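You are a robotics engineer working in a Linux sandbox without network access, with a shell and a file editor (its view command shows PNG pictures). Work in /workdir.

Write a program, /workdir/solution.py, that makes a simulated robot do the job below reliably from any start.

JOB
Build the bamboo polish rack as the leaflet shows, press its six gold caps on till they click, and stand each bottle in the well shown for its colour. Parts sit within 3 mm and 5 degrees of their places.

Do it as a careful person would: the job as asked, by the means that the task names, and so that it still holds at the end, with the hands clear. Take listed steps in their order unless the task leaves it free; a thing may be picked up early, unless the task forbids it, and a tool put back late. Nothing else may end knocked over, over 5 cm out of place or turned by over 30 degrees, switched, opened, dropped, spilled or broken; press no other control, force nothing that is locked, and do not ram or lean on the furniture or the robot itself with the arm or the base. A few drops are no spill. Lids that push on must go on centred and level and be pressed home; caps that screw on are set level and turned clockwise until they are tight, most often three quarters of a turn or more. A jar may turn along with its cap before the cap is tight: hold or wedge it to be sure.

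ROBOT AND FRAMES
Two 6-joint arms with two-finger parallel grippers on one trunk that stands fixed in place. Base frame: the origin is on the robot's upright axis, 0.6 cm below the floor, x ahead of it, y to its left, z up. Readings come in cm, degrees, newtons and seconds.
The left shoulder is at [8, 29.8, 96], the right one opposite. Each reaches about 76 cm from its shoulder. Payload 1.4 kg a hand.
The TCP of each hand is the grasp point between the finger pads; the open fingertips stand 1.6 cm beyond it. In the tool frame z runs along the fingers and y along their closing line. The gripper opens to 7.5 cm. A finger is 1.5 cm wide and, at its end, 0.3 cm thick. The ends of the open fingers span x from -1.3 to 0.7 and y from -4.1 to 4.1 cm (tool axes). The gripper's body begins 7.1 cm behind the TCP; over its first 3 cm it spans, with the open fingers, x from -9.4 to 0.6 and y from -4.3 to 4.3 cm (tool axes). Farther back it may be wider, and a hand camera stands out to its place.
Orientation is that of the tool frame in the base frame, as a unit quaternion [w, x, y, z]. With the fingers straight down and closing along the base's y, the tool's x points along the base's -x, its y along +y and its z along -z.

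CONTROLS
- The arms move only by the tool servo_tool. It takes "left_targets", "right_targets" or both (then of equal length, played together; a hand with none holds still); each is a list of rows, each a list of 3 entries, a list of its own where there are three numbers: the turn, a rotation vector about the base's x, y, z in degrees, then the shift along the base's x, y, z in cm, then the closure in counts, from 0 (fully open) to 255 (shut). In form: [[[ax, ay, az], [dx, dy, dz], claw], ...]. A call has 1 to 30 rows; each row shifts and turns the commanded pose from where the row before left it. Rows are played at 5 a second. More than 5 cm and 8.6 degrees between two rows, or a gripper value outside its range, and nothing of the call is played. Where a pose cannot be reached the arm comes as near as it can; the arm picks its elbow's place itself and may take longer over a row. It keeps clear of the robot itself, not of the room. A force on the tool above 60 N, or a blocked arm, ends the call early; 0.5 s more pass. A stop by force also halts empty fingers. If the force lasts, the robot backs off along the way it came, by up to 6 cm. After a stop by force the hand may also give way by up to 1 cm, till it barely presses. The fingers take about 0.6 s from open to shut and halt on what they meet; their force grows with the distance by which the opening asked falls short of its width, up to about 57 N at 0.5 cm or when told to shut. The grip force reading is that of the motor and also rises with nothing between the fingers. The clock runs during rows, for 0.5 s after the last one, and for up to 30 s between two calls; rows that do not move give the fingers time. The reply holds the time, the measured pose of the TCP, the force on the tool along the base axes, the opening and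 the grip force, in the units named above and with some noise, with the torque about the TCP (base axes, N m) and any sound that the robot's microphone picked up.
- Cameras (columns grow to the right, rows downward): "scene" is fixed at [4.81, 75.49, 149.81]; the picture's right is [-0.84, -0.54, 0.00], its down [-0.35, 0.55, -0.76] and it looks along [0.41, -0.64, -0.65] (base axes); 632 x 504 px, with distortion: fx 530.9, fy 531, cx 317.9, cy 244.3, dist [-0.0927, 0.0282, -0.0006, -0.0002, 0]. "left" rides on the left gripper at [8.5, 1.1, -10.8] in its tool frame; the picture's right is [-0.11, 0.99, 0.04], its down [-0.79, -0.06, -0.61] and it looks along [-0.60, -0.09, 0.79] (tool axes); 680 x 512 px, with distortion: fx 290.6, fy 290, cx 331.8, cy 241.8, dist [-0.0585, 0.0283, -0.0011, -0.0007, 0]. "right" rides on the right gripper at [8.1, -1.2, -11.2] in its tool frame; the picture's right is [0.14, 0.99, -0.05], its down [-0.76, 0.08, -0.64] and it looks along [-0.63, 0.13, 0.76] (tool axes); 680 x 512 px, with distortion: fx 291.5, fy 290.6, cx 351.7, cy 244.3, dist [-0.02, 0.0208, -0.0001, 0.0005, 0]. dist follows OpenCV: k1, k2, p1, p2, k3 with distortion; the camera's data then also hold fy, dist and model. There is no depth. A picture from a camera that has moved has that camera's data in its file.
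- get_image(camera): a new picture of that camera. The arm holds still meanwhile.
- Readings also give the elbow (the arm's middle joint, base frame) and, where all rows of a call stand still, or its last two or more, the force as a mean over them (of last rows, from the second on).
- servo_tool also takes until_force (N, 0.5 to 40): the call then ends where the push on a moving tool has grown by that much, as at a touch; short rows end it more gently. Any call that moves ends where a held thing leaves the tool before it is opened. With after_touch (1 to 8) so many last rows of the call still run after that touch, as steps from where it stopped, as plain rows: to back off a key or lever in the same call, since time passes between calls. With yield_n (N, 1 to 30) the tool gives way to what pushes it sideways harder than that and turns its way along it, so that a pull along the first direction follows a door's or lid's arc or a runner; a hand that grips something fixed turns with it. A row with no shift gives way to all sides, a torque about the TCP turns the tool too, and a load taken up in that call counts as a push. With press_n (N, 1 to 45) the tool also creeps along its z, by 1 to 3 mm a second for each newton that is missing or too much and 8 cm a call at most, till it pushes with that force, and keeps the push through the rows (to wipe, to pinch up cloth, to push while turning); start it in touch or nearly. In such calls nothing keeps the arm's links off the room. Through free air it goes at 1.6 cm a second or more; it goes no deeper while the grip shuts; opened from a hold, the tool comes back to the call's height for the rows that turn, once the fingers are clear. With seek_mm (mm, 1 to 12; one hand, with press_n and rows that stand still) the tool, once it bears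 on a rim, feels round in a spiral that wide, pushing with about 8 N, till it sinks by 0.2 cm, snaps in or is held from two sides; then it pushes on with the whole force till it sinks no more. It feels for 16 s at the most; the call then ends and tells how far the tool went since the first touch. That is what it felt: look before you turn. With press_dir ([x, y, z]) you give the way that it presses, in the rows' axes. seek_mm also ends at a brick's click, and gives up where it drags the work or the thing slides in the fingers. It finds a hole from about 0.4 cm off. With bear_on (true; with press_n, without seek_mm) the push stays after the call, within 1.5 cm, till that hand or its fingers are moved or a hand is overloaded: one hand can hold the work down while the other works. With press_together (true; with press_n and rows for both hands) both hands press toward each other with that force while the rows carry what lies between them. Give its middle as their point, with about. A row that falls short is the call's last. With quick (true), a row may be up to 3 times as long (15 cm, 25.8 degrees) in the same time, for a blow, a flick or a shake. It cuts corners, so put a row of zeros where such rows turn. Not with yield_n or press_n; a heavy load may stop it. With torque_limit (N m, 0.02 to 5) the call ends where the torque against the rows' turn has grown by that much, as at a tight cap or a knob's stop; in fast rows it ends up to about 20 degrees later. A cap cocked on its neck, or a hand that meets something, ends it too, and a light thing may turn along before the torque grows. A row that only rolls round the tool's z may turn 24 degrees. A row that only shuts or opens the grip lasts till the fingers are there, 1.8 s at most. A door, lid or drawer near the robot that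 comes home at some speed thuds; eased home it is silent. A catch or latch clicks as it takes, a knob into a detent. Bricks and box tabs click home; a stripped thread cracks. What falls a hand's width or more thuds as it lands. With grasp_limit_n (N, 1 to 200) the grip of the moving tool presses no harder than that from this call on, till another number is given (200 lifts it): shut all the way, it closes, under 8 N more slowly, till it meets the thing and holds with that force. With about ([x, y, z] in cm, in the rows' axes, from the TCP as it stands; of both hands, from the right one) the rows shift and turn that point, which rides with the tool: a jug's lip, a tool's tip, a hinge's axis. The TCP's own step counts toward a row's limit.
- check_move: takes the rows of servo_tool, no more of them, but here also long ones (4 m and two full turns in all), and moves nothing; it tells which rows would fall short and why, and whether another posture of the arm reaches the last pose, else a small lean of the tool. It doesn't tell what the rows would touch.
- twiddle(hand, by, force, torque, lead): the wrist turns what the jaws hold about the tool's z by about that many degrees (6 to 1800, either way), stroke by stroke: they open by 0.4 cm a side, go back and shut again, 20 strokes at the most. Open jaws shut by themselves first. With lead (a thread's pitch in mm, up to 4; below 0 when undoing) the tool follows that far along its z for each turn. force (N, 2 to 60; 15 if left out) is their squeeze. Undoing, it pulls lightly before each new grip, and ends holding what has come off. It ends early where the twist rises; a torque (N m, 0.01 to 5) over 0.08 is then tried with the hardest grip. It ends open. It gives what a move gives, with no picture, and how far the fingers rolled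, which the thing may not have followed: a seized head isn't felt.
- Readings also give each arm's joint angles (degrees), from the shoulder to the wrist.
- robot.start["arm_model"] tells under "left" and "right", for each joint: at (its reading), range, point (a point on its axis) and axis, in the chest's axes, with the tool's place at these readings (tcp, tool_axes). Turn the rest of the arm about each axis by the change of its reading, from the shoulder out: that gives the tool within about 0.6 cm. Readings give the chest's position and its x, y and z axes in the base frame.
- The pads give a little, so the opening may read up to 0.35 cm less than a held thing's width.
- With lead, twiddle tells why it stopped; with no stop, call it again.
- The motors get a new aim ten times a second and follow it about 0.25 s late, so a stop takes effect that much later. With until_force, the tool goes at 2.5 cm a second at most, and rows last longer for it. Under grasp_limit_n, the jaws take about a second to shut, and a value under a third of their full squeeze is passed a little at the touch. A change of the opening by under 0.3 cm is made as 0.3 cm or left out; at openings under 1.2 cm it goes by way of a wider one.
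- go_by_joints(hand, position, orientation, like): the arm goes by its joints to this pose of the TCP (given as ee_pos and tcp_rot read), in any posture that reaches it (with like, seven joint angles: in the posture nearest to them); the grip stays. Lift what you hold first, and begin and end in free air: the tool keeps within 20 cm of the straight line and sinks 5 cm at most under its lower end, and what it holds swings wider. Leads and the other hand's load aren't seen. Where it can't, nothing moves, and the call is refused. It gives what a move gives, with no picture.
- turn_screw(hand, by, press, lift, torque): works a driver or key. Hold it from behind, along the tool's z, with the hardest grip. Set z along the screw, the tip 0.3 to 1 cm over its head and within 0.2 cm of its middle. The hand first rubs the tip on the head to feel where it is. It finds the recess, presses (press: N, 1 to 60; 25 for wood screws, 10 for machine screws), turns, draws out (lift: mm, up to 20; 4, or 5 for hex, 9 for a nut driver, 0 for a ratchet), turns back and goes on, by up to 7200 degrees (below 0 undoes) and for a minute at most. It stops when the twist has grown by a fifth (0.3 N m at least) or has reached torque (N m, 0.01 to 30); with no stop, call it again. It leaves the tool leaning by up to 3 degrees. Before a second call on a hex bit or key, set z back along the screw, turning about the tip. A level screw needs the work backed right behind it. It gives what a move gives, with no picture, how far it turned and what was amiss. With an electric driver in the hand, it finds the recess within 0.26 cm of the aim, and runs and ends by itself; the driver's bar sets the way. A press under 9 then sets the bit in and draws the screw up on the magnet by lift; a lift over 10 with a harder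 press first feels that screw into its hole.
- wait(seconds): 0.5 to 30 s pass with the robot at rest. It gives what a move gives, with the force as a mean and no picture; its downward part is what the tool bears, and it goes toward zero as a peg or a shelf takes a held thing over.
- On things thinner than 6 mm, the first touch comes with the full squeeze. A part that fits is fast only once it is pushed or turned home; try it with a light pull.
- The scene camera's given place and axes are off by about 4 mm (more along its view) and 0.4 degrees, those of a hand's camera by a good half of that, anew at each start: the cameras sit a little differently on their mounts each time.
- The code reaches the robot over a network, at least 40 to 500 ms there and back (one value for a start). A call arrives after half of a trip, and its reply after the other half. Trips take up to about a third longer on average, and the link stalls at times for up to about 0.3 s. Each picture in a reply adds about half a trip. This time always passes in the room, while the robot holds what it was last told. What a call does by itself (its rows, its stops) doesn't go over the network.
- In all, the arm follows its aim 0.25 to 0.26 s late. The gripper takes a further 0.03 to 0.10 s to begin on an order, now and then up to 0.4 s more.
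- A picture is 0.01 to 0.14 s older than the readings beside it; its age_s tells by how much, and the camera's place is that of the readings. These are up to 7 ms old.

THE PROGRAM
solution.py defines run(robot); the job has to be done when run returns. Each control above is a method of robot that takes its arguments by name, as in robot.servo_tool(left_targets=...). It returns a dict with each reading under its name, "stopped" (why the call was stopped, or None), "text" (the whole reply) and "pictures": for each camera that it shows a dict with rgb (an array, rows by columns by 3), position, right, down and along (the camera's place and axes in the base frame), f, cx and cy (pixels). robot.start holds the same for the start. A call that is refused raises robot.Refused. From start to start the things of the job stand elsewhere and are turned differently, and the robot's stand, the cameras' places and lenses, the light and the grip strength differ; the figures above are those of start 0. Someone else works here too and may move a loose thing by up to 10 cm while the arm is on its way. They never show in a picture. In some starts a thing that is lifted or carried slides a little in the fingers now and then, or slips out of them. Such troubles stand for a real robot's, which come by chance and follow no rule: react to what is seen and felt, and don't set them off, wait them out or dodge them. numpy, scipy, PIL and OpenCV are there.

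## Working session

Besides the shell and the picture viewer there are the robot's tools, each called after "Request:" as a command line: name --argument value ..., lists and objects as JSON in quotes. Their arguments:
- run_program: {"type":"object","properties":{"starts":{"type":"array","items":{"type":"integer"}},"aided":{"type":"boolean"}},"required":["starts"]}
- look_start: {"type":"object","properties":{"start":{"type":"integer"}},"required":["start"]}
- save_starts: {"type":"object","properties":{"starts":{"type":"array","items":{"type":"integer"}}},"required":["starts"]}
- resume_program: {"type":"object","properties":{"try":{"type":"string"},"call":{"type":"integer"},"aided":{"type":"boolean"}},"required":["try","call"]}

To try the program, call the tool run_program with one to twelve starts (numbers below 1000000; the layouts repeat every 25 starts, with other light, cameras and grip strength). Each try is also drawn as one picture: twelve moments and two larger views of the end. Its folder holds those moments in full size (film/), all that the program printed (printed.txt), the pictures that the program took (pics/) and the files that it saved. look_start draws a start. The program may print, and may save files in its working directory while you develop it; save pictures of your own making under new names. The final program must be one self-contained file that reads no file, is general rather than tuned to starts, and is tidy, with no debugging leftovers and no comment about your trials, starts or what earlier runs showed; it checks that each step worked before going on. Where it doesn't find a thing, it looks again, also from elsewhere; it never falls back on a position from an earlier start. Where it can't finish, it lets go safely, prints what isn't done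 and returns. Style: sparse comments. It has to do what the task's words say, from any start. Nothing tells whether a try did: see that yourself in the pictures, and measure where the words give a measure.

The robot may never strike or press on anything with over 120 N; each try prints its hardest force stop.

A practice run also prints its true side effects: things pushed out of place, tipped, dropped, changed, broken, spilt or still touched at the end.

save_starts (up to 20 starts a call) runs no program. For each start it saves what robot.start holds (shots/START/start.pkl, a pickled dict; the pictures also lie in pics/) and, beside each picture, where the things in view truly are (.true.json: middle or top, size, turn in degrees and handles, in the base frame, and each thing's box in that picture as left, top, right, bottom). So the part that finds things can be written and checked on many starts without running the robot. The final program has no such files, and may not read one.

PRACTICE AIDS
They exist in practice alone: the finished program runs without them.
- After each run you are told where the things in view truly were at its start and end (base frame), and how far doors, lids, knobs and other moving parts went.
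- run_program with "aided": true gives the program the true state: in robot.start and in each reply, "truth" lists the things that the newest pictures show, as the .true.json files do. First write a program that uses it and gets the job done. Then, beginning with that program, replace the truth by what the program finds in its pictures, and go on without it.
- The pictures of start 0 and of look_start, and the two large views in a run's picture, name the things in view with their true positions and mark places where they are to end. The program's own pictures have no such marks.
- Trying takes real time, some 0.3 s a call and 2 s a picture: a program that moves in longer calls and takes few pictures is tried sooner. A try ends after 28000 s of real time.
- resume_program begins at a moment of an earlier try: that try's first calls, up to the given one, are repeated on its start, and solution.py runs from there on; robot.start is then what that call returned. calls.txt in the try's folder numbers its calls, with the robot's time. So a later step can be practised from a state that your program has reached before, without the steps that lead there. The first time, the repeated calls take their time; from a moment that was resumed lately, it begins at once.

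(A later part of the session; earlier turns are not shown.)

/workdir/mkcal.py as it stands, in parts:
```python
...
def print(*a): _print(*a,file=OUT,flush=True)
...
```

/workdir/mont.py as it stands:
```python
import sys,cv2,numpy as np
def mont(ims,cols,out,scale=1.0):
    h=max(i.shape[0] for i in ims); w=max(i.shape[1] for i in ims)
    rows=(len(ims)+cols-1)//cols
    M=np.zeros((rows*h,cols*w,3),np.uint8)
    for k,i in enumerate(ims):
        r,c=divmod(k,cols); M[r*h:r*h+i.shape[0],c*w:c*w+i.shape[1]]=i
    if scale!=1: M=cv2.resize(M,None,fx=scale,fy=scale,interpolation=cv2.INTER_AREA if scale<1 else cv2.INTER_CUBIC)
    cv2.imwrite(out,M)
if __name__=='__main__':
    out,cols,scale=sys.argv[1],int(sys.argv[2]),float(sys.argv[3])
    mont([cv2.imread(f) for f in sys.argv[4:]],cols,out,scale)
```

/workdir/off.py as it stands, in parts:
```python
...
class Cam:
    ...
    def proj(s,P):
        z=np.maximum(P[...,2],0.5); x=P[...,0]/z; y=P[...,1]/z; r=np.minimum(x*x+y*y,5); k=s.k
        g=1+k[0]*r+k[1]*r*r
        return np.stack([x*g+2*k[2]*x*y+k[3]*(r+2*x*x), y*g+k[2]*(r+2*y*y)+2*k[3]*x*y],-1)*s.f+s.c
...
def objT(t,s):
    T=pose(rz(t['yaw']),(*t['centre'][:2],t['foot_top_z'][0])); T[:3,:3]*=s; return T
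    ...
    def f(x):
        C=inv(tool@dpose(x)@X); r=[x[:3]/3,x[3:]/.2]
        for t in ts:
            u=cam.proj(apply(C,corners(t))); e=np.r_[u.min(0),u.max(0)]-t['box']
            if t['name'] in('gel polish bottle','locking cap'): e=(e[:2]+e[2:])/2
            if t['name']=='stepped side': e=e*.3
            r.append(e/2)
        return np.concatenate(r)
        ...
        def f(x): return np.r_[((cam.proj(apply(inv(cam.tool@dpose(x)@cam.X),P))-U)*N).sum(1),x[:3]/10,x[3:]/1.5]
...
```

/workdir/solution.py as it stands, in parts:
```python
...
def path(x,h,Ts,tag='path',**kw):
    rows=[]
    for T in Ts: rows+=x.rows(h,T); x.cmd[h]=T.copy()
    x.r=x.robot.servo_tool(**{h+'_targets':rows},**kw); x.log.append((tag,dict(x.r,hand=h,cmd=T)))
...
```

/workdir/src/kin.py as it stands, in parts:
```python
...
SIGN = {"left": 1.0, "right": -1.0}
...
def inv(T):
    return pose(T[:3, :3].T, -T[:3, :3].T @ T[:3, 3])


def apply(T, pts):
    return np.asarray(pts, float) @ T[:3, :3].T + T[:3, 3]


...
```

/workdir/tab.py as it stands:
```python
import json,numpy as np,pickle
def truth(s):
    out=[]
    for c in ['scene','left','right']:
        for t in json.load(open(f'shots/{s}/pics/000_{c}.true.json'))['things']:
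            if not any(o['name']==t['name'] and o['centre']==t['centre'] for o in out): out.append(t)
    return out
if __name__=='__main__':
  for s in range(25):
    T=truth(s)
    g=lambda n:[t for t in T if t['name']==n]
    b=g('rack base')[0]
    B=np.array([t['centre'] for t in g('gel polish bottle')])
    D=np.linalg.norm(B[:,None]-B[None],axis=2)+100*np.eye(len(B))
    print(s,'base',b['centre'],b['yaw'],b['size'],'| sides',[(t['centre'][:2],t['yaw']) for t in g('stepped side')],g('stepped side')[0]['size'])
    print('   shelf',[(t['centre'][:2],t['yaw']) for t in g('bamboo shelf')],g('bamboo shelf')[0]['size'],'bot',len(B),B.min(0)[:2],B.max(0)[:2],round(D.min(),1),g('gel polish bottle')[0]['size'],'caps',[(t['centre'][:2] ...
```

View /workdir/v/m.png

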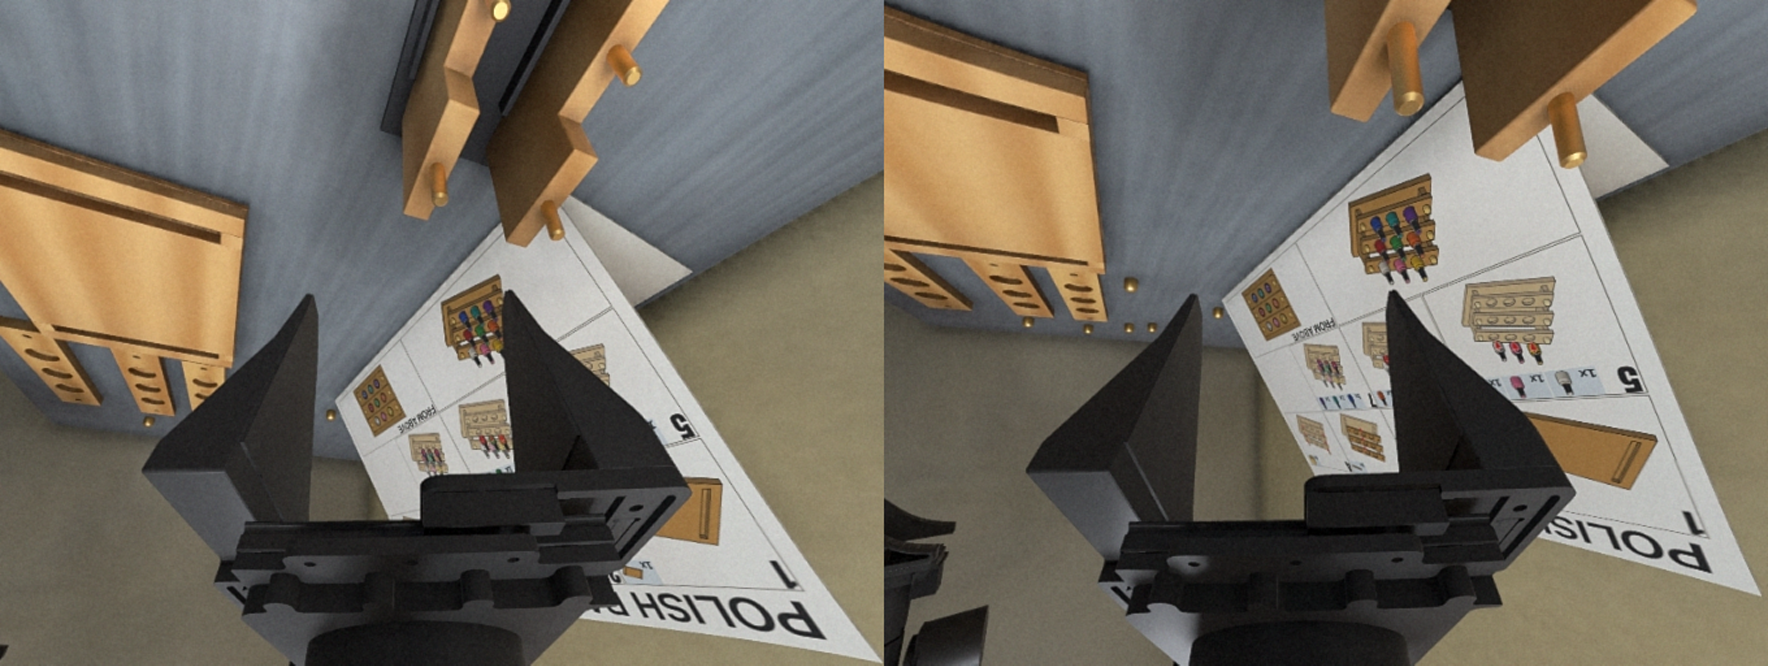

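```bash
cd /workdir
cat > t11.py <<'EOF'
from off import *
from tab import truth
import os
for s in sorted(map(int,os.listdir('shots'))):
    st=pickle.load(open(f'shots/{s}/start.pkl','rb')); b=[t for t in truth(s) if t['name']=='rack base'][0]; z=b['foot_top_z'][0]; out=[]
    for h in SIGN:
        c=Cam(st['pictures'][h]); f=np.log(cv2.GaussianBlur(c.rgb.astype(np.float32),(0,0),1)+4)
        ch=np.dstack([f[...,0]-f[...,1],f[...,1]-f[...,2],f[...,1]])
        def S(P):
            u=c.proj(apply(inv(c.T),P)).astype(int); u=u[(u[:,0]>0)&(u[:,0]<680)&(u[:,1]>0)&(u[:,1]<340)]; v=ch[u[:,1],u[:,0]]; return v[v[:,2]>4.2]
        g=np.mgrid[32:50:.5,-45:40:.5].reshape(2,-1).T; t=S(np.c_[g,0*g[:,0]+z]); m=np.median(t,0)
        g=np.mgrid[-6:6:.3,-5:5:.3].reshape(2,-1).T; w=S(apply(objT(b,1),np.c_[g,0*g[:,0]+1.6]))
        out+=[m,np.median(w,0)-m if len(w)>100 else None]
    print(s,*out)
print(st['pictures']['left']['right'],st['pictures']['left']['position'])
EOF
python3 t11.py; python3 mont.py v/m.png 6 0.42 $(for s in 2 3 5 6 7 8 9 11 12 13 14 15 16 17 18 19 20 21 22 23 24 28 44 53; do echo shots/$s/pics/000_left.png; done)
```

```text
0 [-0.04  0.03  4.68] [0.18 0.51 0.43] [ 0.02 -0.02  4.7 ] [0.15 0.61 0.41]
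1 [-0.04 -0.05  4.82] [0.27 0.44 0.23] [0.19 0.23 5.  ] [0.06 0.16 0.29]
2 [0.06 0.05 4.68] [0.21 0.48 0.37] [0.08 0.19 4.97] [0.11 0.47 0.4 ]
3 [0.01 0.04 4.84] [0.19 0.64 0.35] [0.03 0.02 4.88] [0.18 0.5  0.39]
4 [ 0.01 -0.01  4.82] [0.22 0.4  0.38] [-0.04 -0.11  5.  ] [0.19 0.42 0.39]
5 [ 0.02 -0.01  4.66] [0.21 0.43 0.5 ] [-0.    0.02  4.7 ] [0.18 0.48 0.49]
6 [-0.04 -0.12  4.69] [0.21 0.45 0.5 ] [ 0.01 -0.03  4.61] [0.22 0.46 0.48]
7 [0.05 0.01 4.75] [0.19 0.57 0.39] [0.15 0.18 4.97] [0.09 0.38 0.34]
8 [-0.04  0.    4.54] [0.26 0.49 0.44] [-0.04 -0.04  4.59] [0.21 0.47 0.61]
9 [-0.01  0.01  4.68] [0.29 0.56 0.23] [ 0.07 -0.    4.75] [0.21 0.41 0.29]
10 [-0.04  0.08  4.84] [0.23 0.43 0.2 ] [0.   0.02 4.78] [0.24 0.43 0.3 ]
11 [-0.03  0.04  4.67] [0.27 0.42 0.13] [-0.03  0.    4.64] [0.29 0.51 0.26]
12 [-0.03  0.05  4.87] [0.19 0.49 0.28] [ 0.   -0.    4.91] [0.17 0.44 0.29]
13 [-0.04 -0.01  4.56] [0.27 0.53 0.48] [-0.02  0.01  4.62] [0.23 0.44 0.47]
14 [ 0.04 -0.02  4.82] [0.2  0.49 0.35] [-0.01  0.01  4.96] [0.18 0.45 0.32]
15 [0.07 0.04 4.61] [0.2  0.39 0.39] [0.21 0.35 4.55] [0.04 0.24 0.45]
16 [-0.01  0.05  4.88] [0.26 0.5  0.31] [-0.05  0.02  4.78] [0.23 0.44 0.36]
17 [ 0.03 -0.    4.77] [0.21 0.43 0.4 ] [0.   0.09 4.77] [0.19 0.49 0.49]
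18 [ 0.02 -0.08  4.69] [0.23 0.62 0.38] [ 0.01 -0.06  4.91] [0.21 0.5  0.37]
19 [-0.01 -0.02  4.74] None [-0.01  0.01  4.74] [0.18 0.47 0.33]
20 [ 0.12 -0.07  4.58] [0.22 0.56 0.47] [ 0.02 -0.01  4.62] [0.21 0.44 0.55]
21 [ 0.02 -0.    4.57] [0.21 0.57 0.56] [0.04 0.01 4.73] [0.22 0.6  0.54]
22 [0.   0.07 4.65] [0.2  0.43 0.45] [-0.   -0.04  4.79] [0.17 0.48 0.5 ]
23 [ 0.06 -0.06  4.72] [0.27 0.45 0.28] [-0.02  0.02  4.99] [0.18 0.52 0.38]
24 [ 0.04 -0.03  4.89] [0.2  0.51 0.4 ] [-0.05  0.01  4.76] [0.2  0.49 0.42]
25 [0.04 0.   4.53] [0.19 0.55 0.5 ] [ 0.09 -0.01  4.66] [0.14 0.45 0.52]
26 [-0.03  0.15  4.7 ] [0.24 0.43 0.32] [0.11 0.37 4.86] [0.07 0.2  0.37]
28 [0.01 0.06 4.73] [0.22 0.55 0.42] [ 0.05 -0.02  4.8 ] [0.16 0.51 0.4 ]
42 [ 0.01 -0.02  4.52] [0.24 0.41 0.59] [ 0.01 -0.05  4.58] [0.2  0.44 0.72]
44 [ 0.02 -0.01  4.73] [0.2  0.45 0.21] [0.01 0.05 4.94] [0.18 0.36 0.2 ]
48 [-0.03 -0.08  4.53] [0.28 0.39 0.46] [-0.02 -0.04  4.62] [0.19 0.43 0.6 ]
53 [-0.01  0.06  4.6 ] [0.24 0.6  0.41] [ 0.09 -0.    4.77] [0.16 0.51 0.37]
67 [0.04 0.05 4.77] [0.16 0.56 0.35] [0.09 0.04 4.92] [0.11 0.42 0.37]
69 [0.02 0.02 4.74] [0.24 0.48 0.42] [0.02 0.05 4.75] [0.25 0.48 0.4 ]
73 [ 0.   -0.    4.56] [0.21 0.43 0.54] [-0.04 -0.03  4.7 ] [0.22 0.48 0.57]
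78 [0.1  0.02 4.62] [0.24 0.57 0.36] [0.03 0.04 4.74] [0.19 0.41 0.34]
98 [0.01 0.02 4.64] [0.2  0.42 0.55] [-0.1   0.08  4.64] [0.22 0.48 0.56]
[ 0.09  1.   -0.  ] [ 22.29  25.75 111.59]
```

View /workdir/v/m.png

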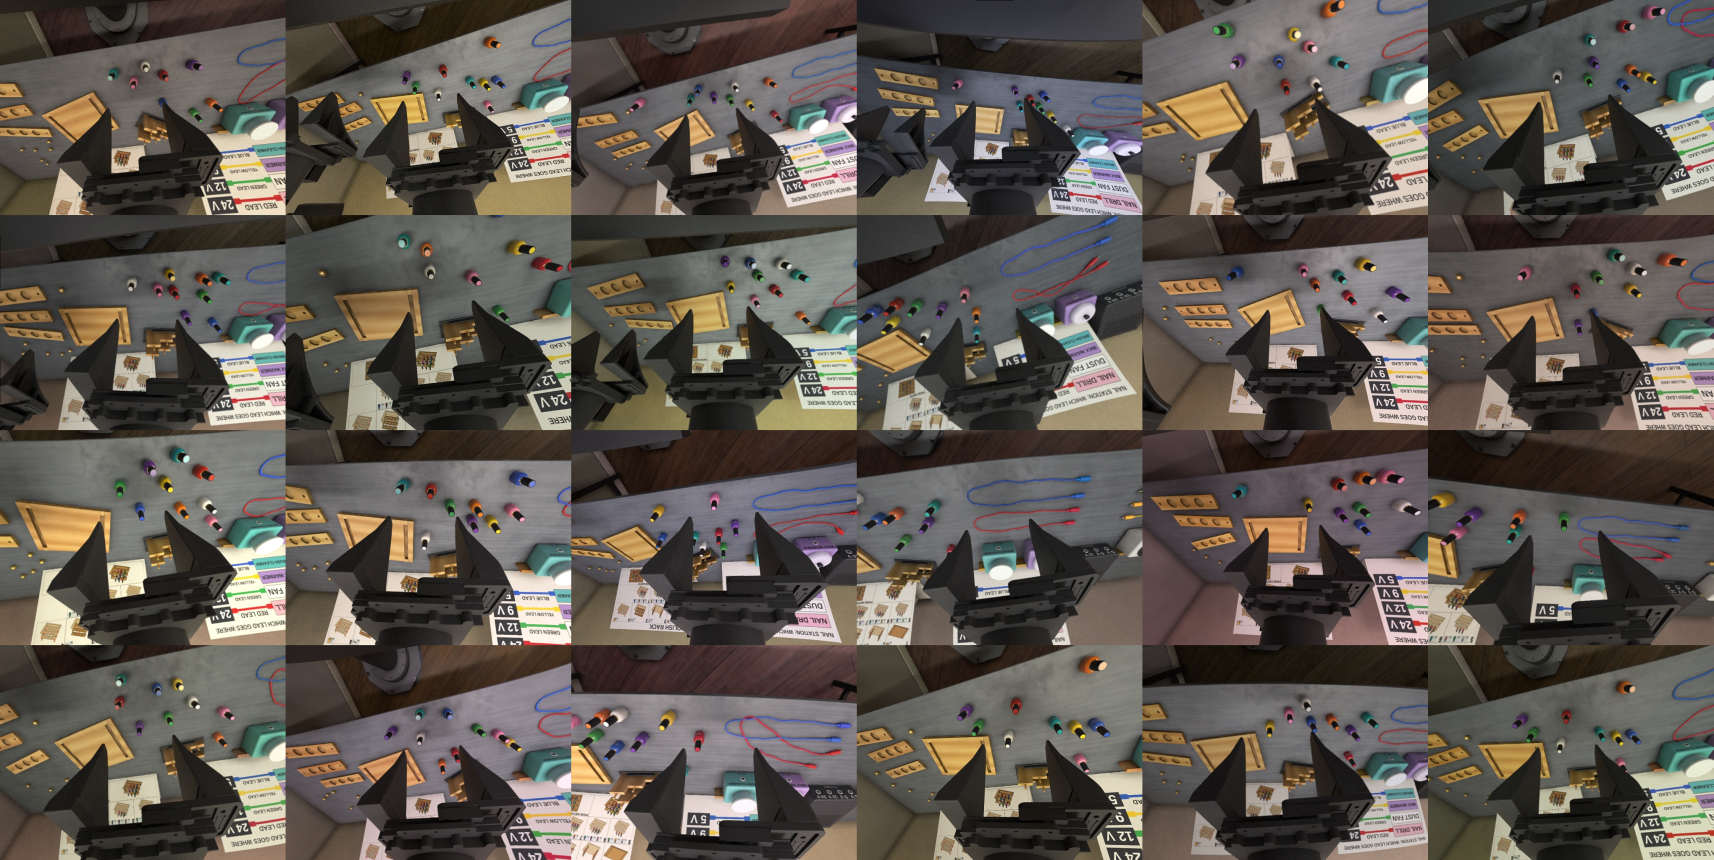

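```bash
cd /workdir && mkdir -p parts && cat > parts/a_math.py <<'EOF'
"""Builds the bamboo polish rack, clicks its caps on and fills its wells as the leaflet shows.

Units are cm, degrees and newtons. The world frame is the base frame lowered to the table top.
"""
import itertools

import cv2
import numpy as np
from scipy import ndimage
from scipy.optimize import linear_sum_assignment
from scipy.spatial import cKDTree
from scipy.spatial.transform import Rotation


# ---------------------------------------------------------------- geometry

UP = np.array([0.0, 0.0, 1.0])
RAD = np.pi / 180


def rot(v):
    return cv2.Rodrigues(np.asarray(v, float) * RAD)[0]


def rotvec(R):
    return Rotation.from_matrix(R).as_rotvec() / RAD


def rx(a):
    c, s = np.cos(a * RAD), np.sin(a * RAD)
    return np.array([[1, 0, 0], [0, c, -s], [0, s, c]])


def ry(a):
    c, s = np.cos(a * RAD), np.sin(a * RAD)
    return np.array([[c, 0, s], [0, 1, 0], [-s, 0, c]])


def rz(a):
    c, s = np.cos(a * RAD), np.sin(a * RAD)
    return np.array([[c, -s, 0], [s, c, 0], [0, 0, 1]])


def pose(R=None, p=(0, 0, 0)):
    T = np.eye(4)
    if R is not None:
        T[:3, :3] = R
    T[:3, 3] = p
    return T


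def shift(x, y, z):
    return pose(None, (x, y, z))


def about(R, point):
    return pose(R, point - R @ point)


def raised(T, height):
    return shift(0, 0, height) @ T


def inv(T):
    return pose(T[:3, :3].T, -T[:3, :3].T @ T[:3, 3])


def apply(T, points):
    return np.asarray(points, float) @ T[:3, :3].T + T[:3, 3]


def apply_all(poses, points):
    return points @ poses[:, :3, :3].transpose(0, 2, 1) + poses[:, None, :3, 3]


def unit(v):
    v = np.asarray(v, float)
    return v / (np.linalg.norm(v, axis=-1, keepdims=True) + 1e-12)


def wrap(angle, period=360.0):
    return (angle + period / 2) % period - period / 2


def yaw_of(T):
    return np.arctan2(T[1, 0], T[0, 0]) / RAD


def lean_of(T):
    return np.arccos(np.clip(T[2, 2], -1, 1)) / RAD


def nudge(twist):
    """The pose for a small motion: rotation vector, then shift."""
    return pose(rot(twist[:3]), twist[3:])


def nudges(twists):
    poses = np.tile(np.eye(4), (len(twists), 1, 1))
    poses[:, :3, :3] = Rotation.from_rotvec(twists[:, :3] * RAD).as_matrix()
    poses[:, :3, 3] = twists[:, 3:]
    return poses


def twist_of(T):
    return np.r_[rotvec(T[:3, :3]), T[:3, 3]]


def adjoint(T):
    """Turns a twist in the frame T into the same motion in the frame that T is given in."""
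    R, (x, y, z) = T[:3, :3], T[:3, 3]
    A = np.zeros((6, 6))
    A[:3, :3] = A[3:, 3:] = R
    A[3:, :3] = RAD * np.array([[0, -z, y], [z, 0, -x], [-y, x, 0]]) @ R
    return A


def blend(A, B, share):
    return A @ nudge(twist_of(inv(A) @ B) * share)


def lattice(*axes):
    return np.stack(np.meshgrid(*axes, indexing="ij"), -1).reshape(-1, len(axes)).astype(float)


# ---------------------------------------------------------------- arm kinematics

SIGN = {"left": 1.0, "right": -1.0}
UPPER_ARM, FOREARM, WRIST, HAND, HAND_OFFSET, ELBOW_BEND = 26.4, 25.23, 7.39, 16.66, 4.42, 13.76
LOW_LIMIT = np.array([-100, -40, 22, -86, -85, -115.0])
HIGH_LIMIT = np.array([100, 110, 165, 86, 85, 115.0])


def mount_of(hand):
    return np.array([6.0, 30.0 * SIGN[hand], 96.0])


def links(hand, q):
    """Frames of upper arm, forearm, wrist, hand and tool; q is azimuth, shoulder, elbow, pitch, yaw, roll."""
    upper = pose(rz(q[0]), mount_of(hand)) @ pose(ry(q[1]), (2.0, 0, 0))
    fore = upper @ pose(ry(q[2] - ELBOW_BEND), (0, 0, UPPER_ARM))
    wrist = fore @ pose(ry(q[3] + ELBOW_BEND), (0, 0, FOREARM))
    palm = wrist @ pose(rx(q[4]) @ rz(q[5]), (0, 0, WRIST))
    return upper, fore, wrist, palm, palm @ shift(HAND_OFFSET, 0, HAND)


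def fk(hand, q):
    return links(hand, q)[-1]


def ik(hand, T):
    w = apply(T, (-HAND_OFFSET, 0, -HAND)) - mount_of(hand)
    azimuth = np.arctan2(w[1], w[0]) / RAD
    M = rz(-azimuth) @ T[:3, :3]
    pitch = np.arctan2(M[0, 2], M[2, 2]) % (2 * np.pi)
    r, z = np.hypot(w[0], w[1]) - 2.0 - WRIST * np.sin(pitch), w[2] - WRIST * np.cos(pitch)
    cosine = (r * r + z * z - UPPER_ARM ** 2 - FOREARM ** 2) / (2 * UPPER_ARM * FOREARM)
    if abs(cosine) >= 1:
        return None
    bend = np.arccos(cosine)
    shoulder = (np.arctan2(r, z) - np.arctan2(FOREARM * np.sin(bend), UPPER_ARM + FOREARM * cosine)) / RAD
    elbow = bend / RAD + ELBOW_BEND
    return np.array([azimuth, shoulder, elbow, pitch / RAD - shoulder - elbow,
                     np.arcsin(np.clip(-M[1, 2], -1, 1)) / RAD, np.arctan2(M[1, 0], M[1, 1]) / RAD])


def gravity_load(q):
    """Torque of the arm's own weight on the shoulder, elbow, pitch and yaw joints, in kg m."""
    upper, fore, pitch, yaw = np.array([q[1], q[1] + q[2] - ELBOW_BEND, q[1] + q[2] + q[3], q[4]]) * RAD
    wrist = 0.144 * np.sin(pitch)
    elbow = wrist + 0.505 * np.sin(fore)
    return np.array([elbow + 0.845 * np.sin(upper), elbow, wrist, 0.08 * np.sin(yaw) * np.cos(pitch)])


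def tool_rot(heading, tilt, roll=0.0):
    """Fingers down, then tilted so that they point toward the heading."""
    return rz(heading) @ ry(180 - tilt) @ rz(roll)


def read_pose(reply, hand):
    w, x, y, z = reply[hand + "_tcp_rot"]
    return pose(Rotation.from_quat([x, y, z, w]).as_matrix(), reply[hand + "_ee_pos"])
EOF
cat > parts/b_shapes.py <<'EOF'


# ---------------------------------------------------------------- the parts, at their nominal size

BASE_TOP, SLOT_FLOOR, SLOT_X = 1.6, 0.6, 9.4
ROW_Y, STEP_TOP, PEG_HEIGHT, PEG_RADIUS = (-5.0, 0.0, 5.0), (2.6, 5.2, 7.8), 2.15, 0.3
SHELF_TOP, WELL_FLOOR, WELL_X = 1.15, 0.3, (-5.0, 0.0, 5.0)
HOLDER_TOP = 0.5


def line(a, b):
    a, b = np.array(a, float), np.array(b, float)
    count = max(2, int(np.linalg.norm(b - a) / 0.7))
    along = (np.arange(count)[:, None] + 0.5) / count * 0.92 + 0.04
    return np.hstack([a + along * (b - a), np.tile(unit(b - a), (count, 1))])


def loop(corners):
    return np.vstack([line(a, b) for a, b in zip(corners, np.roll(corners, 1, 0))])


def prism(corners, depth):
    corners = np.array(corners, float)
    return np.vstack([loop(corners), loop(corners + depth)] + [line(c, c + depth) for c in corners])


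def oblong(half_x, half_y, z=0.0, x=0.0):
    return [(x - half_x, -half_y, z), (x + half_x, -half_y, z), (x + half_x, half_y, z), (x - half_x, half_y, z)]


def ring(centre, radius, count):
    a = np.arange(count) * 2 * np.pi / count
    return np.c_[np.array(centre) + radius * np.c_[np.cos(a), np.sin(a), 0 * a], -np.sin(a), np.cos(a), 0 * a]


class Shape:
    """A kind of part: boxes and turned pieces, its sharp edges, inner points by paint, and the ways it can rest."""

    def __init__(self, name, period, core, rests, boxes=(), turned=(), edges=()):
        self.name, self.period, self.core, self.rests = name, period, core, rests
        self.edges = np.vstack([np.zeros((0, 6)), *edges])
        self.turned = [(np.array([0, y, 0.0]), np.array(profile)) for y, profile in turned]
        solids = [(*low, *high, False) for low, high in boxes]
        for (_, y, _), profile in self.turned:
            r = profile[:, 0].max()
            solids.append((-r, y - r, profile[0, 1], r, y + r, profile[-1, 1], True))
        solids = np.array(solids, float)
        self.centres, self.halves = (solids[:, :3] + solids[:, 3:6]) / 2, (solids[:, 3:6] - solids[:, :3]) / 2
        self.is_round = solids[:, 6] > 0
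        self.hulls = [lattice(*zip(low, high)) for low, high in boxes]
        self.hulls += [np.vstack([ring(foot + UP * z, r, 8)[:, :3] for r, z in profile]) for foot, profile in self.turned]
        self.skin = np.vstack(self.hulls + [self.edges[::2, :3]])
        self.middle = (self.skin.min(0) + self.skin.max(0)) / 2
        self.radius = np.linalg.norm(self.skin - self.middle, axis=1).max()

    def outline(self, eye):
        """Points and tangents on the edges and on the silhouette as seen from the eye."""
        found = [self.edges]
        for foot, profile in self.turned:
            sight = unit(eye - foot - UP * profile[:, 1].mean())
            across = unit([-sight[1], sight[0] + 1e-6, 0])
            k = np.diff(profile[:, 1]).argmax()
            for side in (-across, across):
                found.append(line(*(foot + r * side + z * UP for r, z in profile[k:k + 2])))
            count = int(3 + 4 * profile[k, 0])
            a = (np.arange(2 * count)[:, None] + 0.5) * np.pi / count
            out = np.cos(a) * across + np.sin(a) * np.cross(sight, across)
            flat = np.hypot(out[:, 0], out[:, 1])
            r, z = profile[(np.c_[flat, out[:, 2]] @ profile.T).argmax(1)].T
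            found.append(np.c_[foot + np.c_[out[:, :2] * (r / flat)[:, None], z], np.cross(out, sight)])
        found = np.vstack(found)
        return found[:, :3], found[:, 3:]

    def blocks(self, points, eye):
        """Which points have this shape between them and the eye."""
        start = points[:, None] - self.centres
        way = (eye - points)[:, None] + 1e-9
        halves = self.halves - np.where(self.is_round, 0.15 * self.halves[:, 0], 0.03)[:, None]
        halves[self.is_round, 2] -= 0.2 * self.halves[self.is_round, 0]
        a, b = (-halves - start) / way, (halves - start) / way
        enter, leave = np.maximum(np.minimum(a, b).max(2), 0), np.minimum(np.maximum(a, b).min(2), 1)
        nearest = np.clip(-(start * way)[..., :2].sum(2) / (way[..., :2] ** 2).sum(2), enter, leave)
        passes = np.linalg.norm((start + nearest[..., None] * way)[..., :2], axis=2) > halves[:, 0]
        return ((leave > enter) & ~(passes & self.is_round)).any(1)

    def distance(self, points):
        d = np.abs(points[:, None] - self.centres)
        d[:, self.is_round, 0] = np.hypot(d[:, self.is_round, 0], d[:, self.is_round, 1])
        d[:, self.is_round, 1] = 0
        d -= self.halves
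        return (np.linalg.norm(np.maximum(d, 0), axis=2) + np.minimum(d.max(2), 0)).min(1)


def make_side():
    outline, boxes, pegs, core = [(-0.6, 7.5, 0), (-0.6, -7.5, 0)], [], [], []
    for y, top in zip(ROW_Y, STEP_TOP):
        outline += [(-0.6, y - 2.5, top), (-0.6, y + 2.5, top)]
        boxes.append(((-0.6, y - 2.5, 0), (0.6, 7.5, top)))
        pegs.append((y, [(PEG_RADIUS, top), (PEG_RADIUS, top + PEG_HEIGHT)]))
        core += [(0, y + dy, z) for dy in (-2.2, -0.7, 0.7, 2.2) for z in np.arange(top - 0.3, 1, -2.2)]
        core.append((0, y, top + 1.6))
    lying = [pose(ry(a), (0, 0, 0.6)) for a in (-90, 90)]
    return Shape("side", 360, {"wood": np.array(core)}, [shift(0, 0, HOLDER_TOP), pose()] + lying,
                 boxes, pegs, [prism(outline, (1.2, 0, 0))])


SIDE = make_side()
BASE = Shape("base", 180, {"wood": lattice(np.linspace(-11.2, 11.2, 8), np.linspace(-8.4, 8.4, 6), [1.3])}, [pose()],
             [((-11.8, -9, 0), (11.8, 9, BASE_TOP))], (),
             [prism(oblong(11.8, 9), (0, 0, BASE_TOP))] + [loop(oblong(0.655, 7.56, BASE_TOP, x)) for x in (-SLOT_X, SLOT_X)])
SHELF = Shape("shelf", 180, {"wood": lattice(np.linspace(-10.4, 10.4, 12), (-2, 2), [0.8])}, [pose()],
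              [((-10.8, -2.35, 0), (10.8, 2.35, SHELF_TOP))], (),
              [prism(oblong(10.8, 2.35), (0, 0, SHELF_TOP))] + [ring((x, 0, SHELF_TOP), 0.345, 8) for x in (-SLOT_X, SLOT_X)]
              + [ring((x, 0, SHELF_TOP), 1.515, 14) for x in WELL_X])
CAP = Shape("cap", 0, {"wood": np.vstack([ring((0, 0, z), 0.35, 4)[:, :3] for z in (0.5, 1.0)])},
            [pose(), pose(rx(180), (0, 0, 1.55)), pose(ry(90), (0, 0, 0.8))],
            turned=[(0, [(0.8, 0), (0.8, 1.1), (0.64, 1.38), (0.3, 1.52), (0, 1.55)])])
BOTTLE = Shape("bottle", 0, {"dark": np.vstack([ring((0, 0, z), 0.4, 4)[:, :3] for z in (4.5, 5.3)]),
                             "colour": np.vstack([ring((0, 0, z), 1.0, 5)[:, :3] for z in (0.8, 2.0)])},
               [pose(), pose(ry(90), (0, 0, 1.4))],
               turned=[(0, [(1.25, 0), (1.4, 0.25), (1.4, 2.9), (1.2, 3.35), (0.8, 3.6)]), (0, [(0.8, 3.85), (0.7, 6.9)])],
               edges=[ring((0, 0, 6.95), 0.56, 8)])
HOLDER_RAILS = Shape("rails", 180, {}, [], [((-1.3, -5.0, -0.5), (1.3, 5.0, 1.1))])


def finger_pieces(width):
    """Convex pieces of the gripper in the tool frame."""
    levels = [(1.6, -0.5, 0.3), (-1.0, -2.3, 0.75), (-5.3, -7.1, 2.4), (-7.1, -8.6, 2.4)]
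    pieces = []
    for side in (-1, 1):
        slices = [side * np.array([0, width / 2, 0]) + [(0.6, 0, z), (0.6, side * out, z), (far, 0, z), (far, side * out, z)]
                  for z, far, out in levels]
        pieces += [np.vstack(pair) for pair in zip(slices, slices[1:])]
    return pieces + [lattice((-9.4, 0.6), (-4.6, 4.6), (-6.2, -10.5))]
EOF
cat > parts/c_view.py <<'EOF'


# ---------------------------------------------------------------- pictures

class View:
    """One picture from a hand camera, with the joint readings that it was taken at."""

    def __init__(self, hand, picture, q, width):
        self.hand, self.q, self.width = hand, q, width
        self.focal = np.array([picture["f"], picture.get("fy", picture["f"])])
        self.centre = np.array([picture["cx"], picture["cy"]])
        self.dist = np.array(picture.get("dist", np.zeros(5)), float)
        self.rgb = np.asarray(picture["rgb"], np.uint8)
        self.size = np.array(self.rgb.shape[1::-1])
        self.play = np.zeros(6)
        self.pose = self.clear = self.grey = None
        self.cache = {}

    def project(self, points):
        """Pixels of points given in the camera's frame."""
        z = np.maximum(points[..., 2], 0.05)
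        x, y = points[..., 0] / z, points[..., 1] / z
        r = np.minimum(x * x + y * y, 4)
        k1, k2, p1, p2 = self.dist[:4]
        gain = 1 + k1 * r + k2 * r * r + np.clip(2 * (p1 * y + p2 * x), -0.1, 0.1)
        return np.stack([x * gain + p2 * r, y * gain + p1 * r], -1) * self.focal + self.centre

    def pixels(self, points):
        return self.project(apply(inv(self.pose), points))

    def rays(self, uv):
        camera = np.array([[self.focal[0], 0, self.centre[0]], [0, self.focal[1], self.centre[1]], [0, 0, 1]])
        flat = cv2.undistortPoints(np.asarray(uv, float).reshape(-1, 1, 2), camera, self.dist)[:, 0]
        return np.c_[flat, np.ones(len(flat))]

    def cover(self, hulls, grow):
        """Mask of convex pieces given in the camera's frame."""
        mask = np.zeros(self.rgb.shape[:2], np.uint8)
        for hull in hulls:
            if hull[:, 2].min() > 1:
                cv2.fillConvexPoly(mask, cv2.convexHull(self.project(hull).round().astype(np.int32)), 1)
        return cv2.dilate(mask, np.ones((2 * grow + 1, 2 * grow + 1), np.uint8)) > 0

    def hide_gripper(self, camera_in_tool):
        pieces = finger_pieces(self.width) + [lattice((-8, -0.5), (-4, 4), (-10, -14))]
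        self.clear = ~self.cover([apply(inv(camera_in_tool), piece) for piece in pieces], 4)
        self.clear[:4] = self.clear[-4:] = self.clear[:, :4] = self.clear[:, -4:] = False

    def at(self, image, uv, *layer):
        column, row = (np.clip(uv[..., k] + 0.5, 0, self.size[k] - 1).astype(int) for k in (0, 1))
        return image[(*layer, row, column)]

    def kept(self, key, make):
        if key not in self.cache:
            self.cache[key] = make()
        return self.cache[key]

    def smooth(self):
        return self.kept("smooth", lambda: cv2.GaussianBlur(self.rgb.astype(np.float32), (0, 0), 0.7))

    def tones(self):
        """Logarithms of red to green, green to blue and brightness."""
        def make():
            r, g, b = cv2.split(np.log(self.smooth() + 4))
            return np.dstack([r - g, g - b, np.maximum(np.maximum(r, g), b)])
        return self.kept("tones", make)

    def paint(self, name):
        """1 where the picture shows that paint, -1 where it doesn't, 0 where the gripper is in the way."""
        def make():
            red, yellow, light = cv2.split(self.tones() - self.grey.astype(np.float32))
            tint = np.hypot(red, yellow)
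            if name == "wood":
                match = (red > 0.03) & (red < 0.55) & (yellow > 0.2) & (red + yellow > 0.36) & (yellow > 0.9 * red)
            elif name == "dark":
                match = (light < -0.6) & (tint < 0.5)
            elif name == "table":
                match = (tint < 0.15) & (light > -0.55) & (light < 0.35)
            elif name == "paper":
                match = (tint < 0.25) & (light > 0.1)
            else:
                match = ((tint > 0.2) & (light > -0.9)) | (tint > 0.6) | (light > 0.15)
            return (2 * match.astype(np.int8) - 1) * self.clear
        return self.kept(name, make)

    def edge_distances(self):
        """For six directions of an edge's normal, the distance to the nearest such edge."""
        def make():
            dx, dy = (cv2.Sobel(self.smooth(), cv2.CV_32F, *order) for order in ((1, 0), (0, 1)))
            rows, columns = np.nonzero(cv2.Canny(dx.astype(np.int16), dy.astype(np.int16), 35, 70, L2gradient=True))
            dx, dy = dx[rows, columns], dy[rows, columns]
            angle = np.arctan2(2 * (dx * dy).sum(1), (dx * dx - dy * dy).sum(1)) / 2 / RAD
            maps = np.ones((6, *self.rgb.shape[:2]), np.uint8)
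            for k, layer in enumerate(maps):
                alike = np.abs(wrap(angle - 30 * k, 180)) < 27
                layer[rows[alike], columns[alike]] = 0
                layer[:] = np.minimum(4 * cv2.distanceTransform(layer, cv2.DIST_L2, 3), 255)
            return maps
        return self.kept("edges", make)

    def find_edges(self, uv, normal, reach):
        """Offset along each normal to the most likely edge within reach, and whether there is one."""
        steps = np.arange(-np.ceil(reach.max()) - 1, np.ceil(reach.max()) + 1.01, 0.5)
        spots = uv[:, None] + steps[:, None] * normal[:, None]
        profile = 0
        for aside in (-1.2, 0, 1.2):
            spot = (spots + aside * (normal[:, None, ::-1] * (1, -1))).astype(np.float32)
            profile = profile + cv2.remap(self.smooth(), spot, None, cv2.INTER_CUBIC, borderMode=cv2.BORDER_REPLICATE) / 3
        slope = np.linalg.norm(profile[:, 2:] - profile[:, :-2], axis=2)
        before, here, after, steps = slope[:, :-2], slope[:, 1:-1], slope[:, 2:], steps[2:-2]
        peak = (here >= before) & (here > after) & (here > 6) & (np.abs(steps) <= reach[:, None])
        score = peak * np.minimum(here, 25) * np.exp(-0.5 * (steps / (0.6 * reach[:, None])) ** 2)
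        best = np.arange(len(uv)), score.argmax(1)
        bend = np.minimum(before[best] - 2 * here[best] + after[best], -1e-6)
        return steps[best[1]] + np.clip(0.25 * (before[best] - after[best]) / bend, -0.5, 0.5), score[best] > 0
EOF
cat > parts/d_world.py <<'EOF'


# ---------------------------------------------------------------- what is where

RESTING = np.array([0.15, 0.15, 0, 0, 0, 0.02])


def on_table(reach, turn):
    """Uncertainty of a thing that lies flat, as a twist in level axes."""
    return RESTING + (0, 0, turn, reach, reach, 0)


class Thing:
    """A part. Its pose is kept relative to its carrier: the table (None), a hand (its name) or the base."""

    def __init__(self, shape, index):
        self.shape, self.slots = shape, slice(index, index + 6)
        self.carrier = self.local = self.fit = self.colour = None
        self.in_holder = self.lost = False


class World:
    """A Kalman filter over the arms' kinematic errors and the poses of the parts, fed by edges in the pictures."""

    HEIGHT, SCALE = 0, 1
    ARM = {"left": slice(2, 30), "right": slice(30, 58)}
    OFFSET, SAG, STAND, MOUNT, PLAY = slice(0, 6), slice(6, 10), slice(10, 16), slice(16, 22), slice(22, 28)
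    ARM_DOUBT = np.array([1, 1, 1, 4, 3, 3, 0.3, 0.3, 2, 3, 0.3, 0.5, 0.01, 1.5, 1.5, 1.5,
                          0.25, 0.25, 0.25, 0.2, 0.2, 0.3, 0.1, 0.04, 0.04, 0.08, 0.1, 0.1])

    def __init__(self, brackets, table_height):
        self.brackets, self.things, self.grey = brackets, [], {}
        self.x = np.zeros(58)
        self.x[:2] = table_height, 0.96
        self.P = np.diag(np.r_[1.5, 0.03, self.ARM_DOUBT, self.ARM_DOUBT] ** 2)
        for hand in SIGN:
            self.x[self.ARM[hand]][self.SAG] = 0.35, 0.3, 3.5, 5.0
            # However the joints err, the fingertips are read to within about a centimetre.
            A = self.arm_jacobians(hand, np.array([0, 20, 95, 65, 0, 0]))[0][3:]
            A[:, self.HEIGHT] = 0
            self.P -= self.P @ A.T @ np.linalg.solve(A @ self.P @ A.T + 0.5 * np.eye(3), A @ self.P)
        self.first_doubt = self.P.copy()

    @property
    def scale(self):
        return self.x[self.SCALE]

    def stand(self, hand):
        pivot = mount_of(hand)
        return shift(*(pivot - UP * self.x[self.HEIGHT])) @ nudge(self.x[self.ARM[hand]][self.STAND]) @ shift(*-pivot)

    def joint_errors(self, hand, q):
        errors = self.x[self.ARM[hand]]
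        return errors[self.OFFSET] + errors[self.PLAY] + np.r_[0, errors[self.SAG] * gravity_load(q), 0]

    def tool(self, hand, q):
        """Where the tool truly is at these joint readings."""
        return self.stand(hand) @ fk(hand, q + self.joint_errors(hand, q))

    def joints(self, hand, T):
        """The readings at which the tool truly is at T, or None out of reach."""
        q = ik(hand, inv(self.stand(hand)) @ T)
        return None if q is None else q - self.joint_errors(hand, q - self.joint_errors(hand, q))

    def bracket(self, hand):
        return self.brackets[hand] @ nudge(self.x[self.ARM[hand]][self.MOUNT])

    def arm_jacobians(self, hand, q):
        """Twists of the tool and of the camera, each in its own frame, for a change of each state."""
        tool = self.tool(hand, q)
        J = np.zeros((6, len(self.P)))
        for k in [self.HEIGHT, *range(58)[self.ARM[hand]]]:
            self.x[k] += 1e-4
            D = inv(tool) @ self.tool(hand, q)
            self.x[k] -= 1e-4
            J[:, k] = np.array([D[2, 1] / RAD, D[0, 2] / RAD, D[1, 0] / RAD, *D[:3, 3]]) / 1e-4
        camera = adjoint(inv(self.bracket(hand))) @ J
        camera[:, self.ARM[hand]][:, self.MOUNT] = np.eye(6)
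        return J, camera

    def all(self, shape):
        return [thing for thing in self.things if thing.shape is shape]

    def place_of(self, thing, tool=None):
        if thing.carrier is None:
            return thing.local
        return (tool if thing.carrier in SIGN else thing.carrier.local) @ thing.local

    def middle_of(self, thing):
        return apply(self.place_of(thing), thing.shape.middle * self.scale)

    def standing(self):
        return [thing for thing in self.things if thing.carrier not in SIGN and not thing.lost]

    def add(self, shape, T, doubt):
        thing = Thing(shape, len(self.P))
        self.P = np.pad(self.P, (0, 6))
        self.things.append(thing)
        self.put(thing, None, T, doubt)
        return thing

    def put(self, thing, carrier, local, doubt):
        thing.carrier, thing.local, thing.lost, thing.in_holder = carrier, local, False, False
        self.P[thing.slots] = self.P[:, thing.slots] = 0
        self.loosen(thing, doubt)

    def loosen(self, thing, doubt, pivot=None):
        """Adds uncertainty, given as a twist along the carrier's axes about the pivot."""
        A = adjoint(inv(thing.local) @ shift(*(thing.local[:3, 3] if pivot is None else pivot))) * doubt
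        self.P[thing.slots, thing.slots] += A @ A.T

    def forget_calibration(self):
        self.P[:58] = self.P[:, :58] = 0
        self.P[:58, :58] = self.first_doubt / 4

    def locate(self, view):
        """Sets the view's camera pose from the present calibration."""
        self.x[self.ARM[view.hand]][self.PLAY] = view.play
        view.pose = self.tool(view.hand, view.q) @ self.bracket(view.hand)
        view.grey = self.grey.get(view.hand)
        if view.clear is None:
            view.hide_gripper(self.bracket(view.hand))

    def hidden(self, points, eye, placed):
        out = np.zeros(len(points), bool)
        rays = unit(points - eye)
        for shape, T in placed:
            to_middle = apply(T, shape.middle * self.scale) - eye
            near = (to_middle @ to_middle - (rays @ to_middle) ** 2 < shape.radius ** 2) & ~out
            if near.any():
                out[near] = shape.blocks(apply(inv(T), points[near]) / self.scale, apply(inv(T), eye) / self.scale)
        return out

    def visible_outline(self, view, shape, T, placed):
        """Local points, pixels and pixel normals of the edges that the view should show."""
        eye = view.pose[:3, 3]
        points, tangents = shape.outline(apply(inv(T), eye) / self.scale)
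        points = points * self.scale
        seen = inv(view.pose) @ T
        uv = view.project(apply(seen, points))
        keep = view.at(view.clear, uv)
        keep[keep] = ~self.hidden(apply(T, points[keep]), eye, placed)
        points, uv = points[keep], uv[keep]
        normal = unit(view.project(apply(seen, points + 0.02 * tangents[keep])) - uv)[:, ::-1] * (1, -1)
        return points, uv, normal

    def agreement(self, shape, poses, views, outlines=None, blur=3.0, masks=None):
        """How well each pose agrees with the paint in the views and, given outlines, with their edges."""
        paint = {name: np.zeros((2, len(poses))) for name in shape.core}
        edge = np.zeros((2, len(poses)))
        for k, view in enumerate(views):
            seen = inv(view.pose) @ poses
            for name, points in shape.core.items():
                uv = view.project(apply_all(seen, points * self.scale))
                votes = view.at(view.paint(name), uv) * (view.at(masks[k], uv) if masks else 1)
                paint[name] += votes.mean(1), np.abs(votes).mean(1)
            if outlines and len(outlines[k][0]):
                points, _, normal = outlines[k]
                uv = view.project(apply_all(seen, points))
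                layer = np.round(np.arctan2(normal[:, 1], normal[:, 0]) / RAD / 30).astype(int) % 6
                clear = view.at(view.clear, uv)
                near = np.maximum(0, 1 - view.at(view.edge_distances(), uv, layer) / (4 * blur))
                edge[0] += np.where(clear, near, 0.3).sum(1)
                edge[1] += len(points)
        return np.min([votes / (count + 0.1) for votes, count in paint.values()], 0), edge[0] / (edge[1] + 1)

    def settle(self, shape, T, spread, views, placed=(), masks=None, count=400, rounds=5):
        """Samples poses round T, ever closer, for the one that agrees best. Gives it with both agreements."""
        random = np.random.default_rng(0)
        mean, weigh = np.zeros(6), np.linalg.inv(spread + 1e-8 * np.eye(6))
        for _ in range(rounds):
            centre = T @ nudge(mean)
            outlines = [self.visible_outline(view, shape, centre, [(shape, centre), *placed]) for view in views]
            outlines = [[part[::1 + len(part) // 90] for part in outline] for outline in outlines]
            twists = mean + random.standard_normal((count, 6)) @ np.linalg.cholesky(spread + 1e-8 * np.eye(6)).T
            twists[0] = mean
            nearest = min(np.linalg.norm(view.pose[:3, 3] - centre[:3, 3]) for view in views)
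            blur = np.clip(1.5 * self.scatter(shape, spread) * views[0].focal[0] / nearest, 3, 40)
            paint, edge = self.agreement(shape, T @ nudges(twists), views, outlines, blur, masks)
            score = 0.5 * paint + edge - 0.002 * ((twists @ weigh) * twists).sum(1)
            best = twists[np.argsort(-score)[:count // 16]]
            mean, spread = best[0], (best - best[0]).T @ (best - best[0]) / len(best) * 0.6 + 0.02 * spread
        paint, edge = self.agreement(shape, (T @ nudge(mean))[None], views, outlines, 3.0, masks)
        return T @ nudge(mean), paint[0], edge[0]

    @staticmethod
    def scatter(shape, spread):
        """Roughly how far the points of a shape stray under this covariance of its twist."""
        points = shape.skin[::1 + len(shape.skin) // 12] * (1 if shape.period else UP)
        rows = np.concatenate([np.cross(points[:, None], np.eye(3)) * RAD, np.tile(np.eye(3), (len(points), 1, 1))], 2)
        return np.sqrt(max(((rows @ spread) * rows).sum() / len(points) / 2, 0))

    def observe(self, view, skip=()):
        """Corrects arm and parts by one picture. Each part's fit becomes the share of its edges that were found."""
        hand = view.hand
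        play = np.arange(58)[self.ARM[hand]][self.PLAY]
        self.P[play] = self.P[:, play] = 0
        self.P[play, play] = self.ARM_DOUBT[self.PLAY] ** 2
        self.locate(view)
        tool_J, camera_J = self.arm_jacobians(hand, view.q)
        present = [thing for thing in self.things if not thing.lost and (thing.carrier == hand or thing.carrier not in SIGN)]
        prior_x, prior_places = self.x.copy(), [thing.local for thing in self.things]
        for thing in self.things:
            thing.fit = None

        def assume(change):
            self.x = prior_x + change[:58]
            for thing, local in zip(self.things, prior_places):
                thing.local = local @ nudge(change[thing.slots])
            tool = self.tool(hand, view.q)
            view.pose, view.play = tool @ self.bracket(hand), self.x[play]
            places = {thing: self.place_of(thing, tool) for thing in present}
            solids = [(thing.shape, T) for thing, T in places.items()]
            return tool, places, solids + [(HOLDER_RAILS, T) for thing, T in places.items() if thing.in_holder]

        def relative_jacobian(thing):
            back = inv(places[thing])
            A = -adjoint(back @ view.pose) @ camera_J
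            A[:, thing.slots] += np.eye(6)
            if thing.carrier == hand:
                A += adjoint(back @ tool) @ tool_J
            elif thing.carrier is not None:
                A[:, thing.carrier.slots] += adjoint(inv(thing.local))
            return A

        change, doubt = np.zeros(len(self.P)), self.P
        tool, places, solids = assume(change)
        shown = {}
        for thing in present:
            if thing not in skip and np.linalg.norm(places[thing][:3, 3] - view.pose[:3, 3]) < 58:
                count = len(self.visible_outline(view, thing.shape, places[thing], solids)[0])
                if count >= (25 if thing.shape.period else 8):
                    shown[thing] = count
        reach = {}
        for thing in sorted(shown, key=shown.get, reverse=True):
            A = relative_jacobian(thing)
            spread = A @ doubt @ A.T
            zoom = view.focal[0] / np.linalg.norm(apply(places[thing], thing.shape.middle) - view.pose[:3, 3])
            reach[thing] = 2.5 * self.scatter(thing.shape, spread) * zoom
            if reach[thing] > 8:
                others = [solid for solid in solids if solid[1] is not places[thing] or solid[0] is HOLDER_RAILS]
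                T, paint, edge = self.settle(thing.shape, places[thing], spread, [view], others, count=800, rounds=7)
                if edge > 0.4:
                    noise = np.diag(np.repeat([(2 / zoom / thing.shape.radius / RAD) ** 2, (1 / zoom) ** 2], 3))
                    gain = doubt @ A.T @ np.linalg.inv(spread + noise)
                    change, doubt = change + gain @ twist_of(inv(places[thing]) @ T), doubt - gain @ A @ doubt
                    tool, places, solids = assume(change)

        rounds = 5 if max(reach.values(), default=0) > 4 else 3
        information = np.zeros_like(self.P)
        for step in range(rounds):
            blocks = []
            for thing in shown:
                points, uv, normal = self.visible_outline(view, thing.shape, places[thing], solids)
                points, uv, normal = (part[lone_edges(uv, normal)] for part in (points, uv, normal))
                if len(points) < 6:
                    continue
                span = max(2.0, np.clip(reach[thing], 3, 7) * 0.65 ** step)
                offset, found = view.find_edges(uv, normal, np.full(len(uv), span))
                thing.fit = np.mean(found & (np.abs(offset) < 1.2))
                if step >= rounds - 1 and thing.fit < 0.3:
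                    continue
                seen = inv(view.pose) @ places[thing]
                moved = view.project(apply(seen, points[:, None] + 0.01 * np.eye(3))) - uv[:, None]
                slope = (moved * normal[:, None]).sum(2) / 0.01
                rows = np.c_[np.cross(points, slope) * RAD, slope, (slope * points).sum(1) / self.scale]
                A = np.vstack([relative_jacobian(thing), np.eye(len(self.P))[self.SCALE]])
                noise = span / 4 * (1.5 if thing.shape.period else 2.5) * max(1, found.sum() / 50) ** 0.5
                blocks.append((A, rows[found], offset[found] + rows[found] @ (A @ change), span / 3.5, noise))
            for _ in range(3):
                information, pull = np.zeros_like(self.P), np.zeros(len(self.P))
                for A, rows, target, soft, noise in blocks:
                    weight = 1 / (1 + ((target - rows @ (A @ change)) / soft) ** 2) / noise ** 2
                    information += A.T @ ((rows.T * weight) @ rows) @ A
                    pull += A.T @ (rows.T @ (weight * target))
                change = np.linalg.solve(np.eye(len(pull)) + self.P @ information, self.P @ pull)
            tool, places, solids = assume(change)
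        P = np.linalg.solve(np.eye(len(change)) + self.P @ information, self.P)
        self.P = (P + P.T) / 2

    def search(self, shape, views, rests, most, area, spread=(0.3, 0.3, 3, 0.4, 0.4, 0.1), least=(0.55, 0.45)):
        """Poses of up to so many parts of this shape in the area that no known part accounts for."""
        placed = [(thing.shape, self.place_of(thing)) for thing in self.standing()]
        masks = [~view.cover([apply(inv(view.pose) @ T, hull * self.scale) for other, T in placed for hull in other.hulls], 2)
                 for view in views]
        step = 0.4 if shape.radius < 10 else 0.7
        cells = lattice(np.arange(area[0], area[1], step), np.arange(area[2], area[3], step), [0])
        name, core = next(iter(shape.core.items()))
        heart = core.mean(0) * self.scale
        guesses = []
        for rest in rests:
            rest = pose(rest[:3, :3], rest[:3, 3] * self.scale)
            height = UP * apply(rest, heart)[2]
            votes = np.array([view.at(view.paint(name) * mask, view.pixels(cells + height)) for view, mask in zip(views, masks)])
            spots = cells[votes.sum(0) > 0.3 * np.abs(votes).sum(0) + min(1.0, 0.3 * len(views))] + height
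            spots = spots[::1 + len(spots) // 2500]
            period = shape.period if abs(rest[2, 2]) > 0.9 else 360
            for yaw in np.arange(0, period or 1, 6 if shape.period else 15):
                R = rz(yaw) @ rest[:3, :3]
                poses = np.tile(pose(R), (len(spots), 1, 1))
                poses[:, :3, 3] = spots - R @ heart
                guesses.append(poses)
        guesses = np.concatenate(guesses)
        guesses = guesses[self.plausible(shape, guesses, views, masks)]
        paint = self.agreement(shape, guesses, views, masks=masks)[0]
        corners = apply_all(guesses, shape.skin[::1 + len(shape.skin) // 8])
        tried = []
        while len(tried) < 8 + 5 * most and len(paint) and paint.max() > least[0] - 0.2:
            k = paint.argmax()
            A = adjoint(pose(guesses[k][:3, :3].T)) * spread
            tried.append(self.settle(shape, guesses[k], A @ A.T, self.best_views(views, guesses[k]), placed, masks, 160, 4))
            paint[np.linalg.norm(corners - corners[k], axis=2).max(1) < 1.0 + 0.1 * shape.radius] = -1
        found = []
        for T, paint, edge in sorted(tried, key=lambda result: -0.5 * result[1] - result[2]):
            inside = apply(T, np.vstack(list(shape.core.values())) * self.scale)
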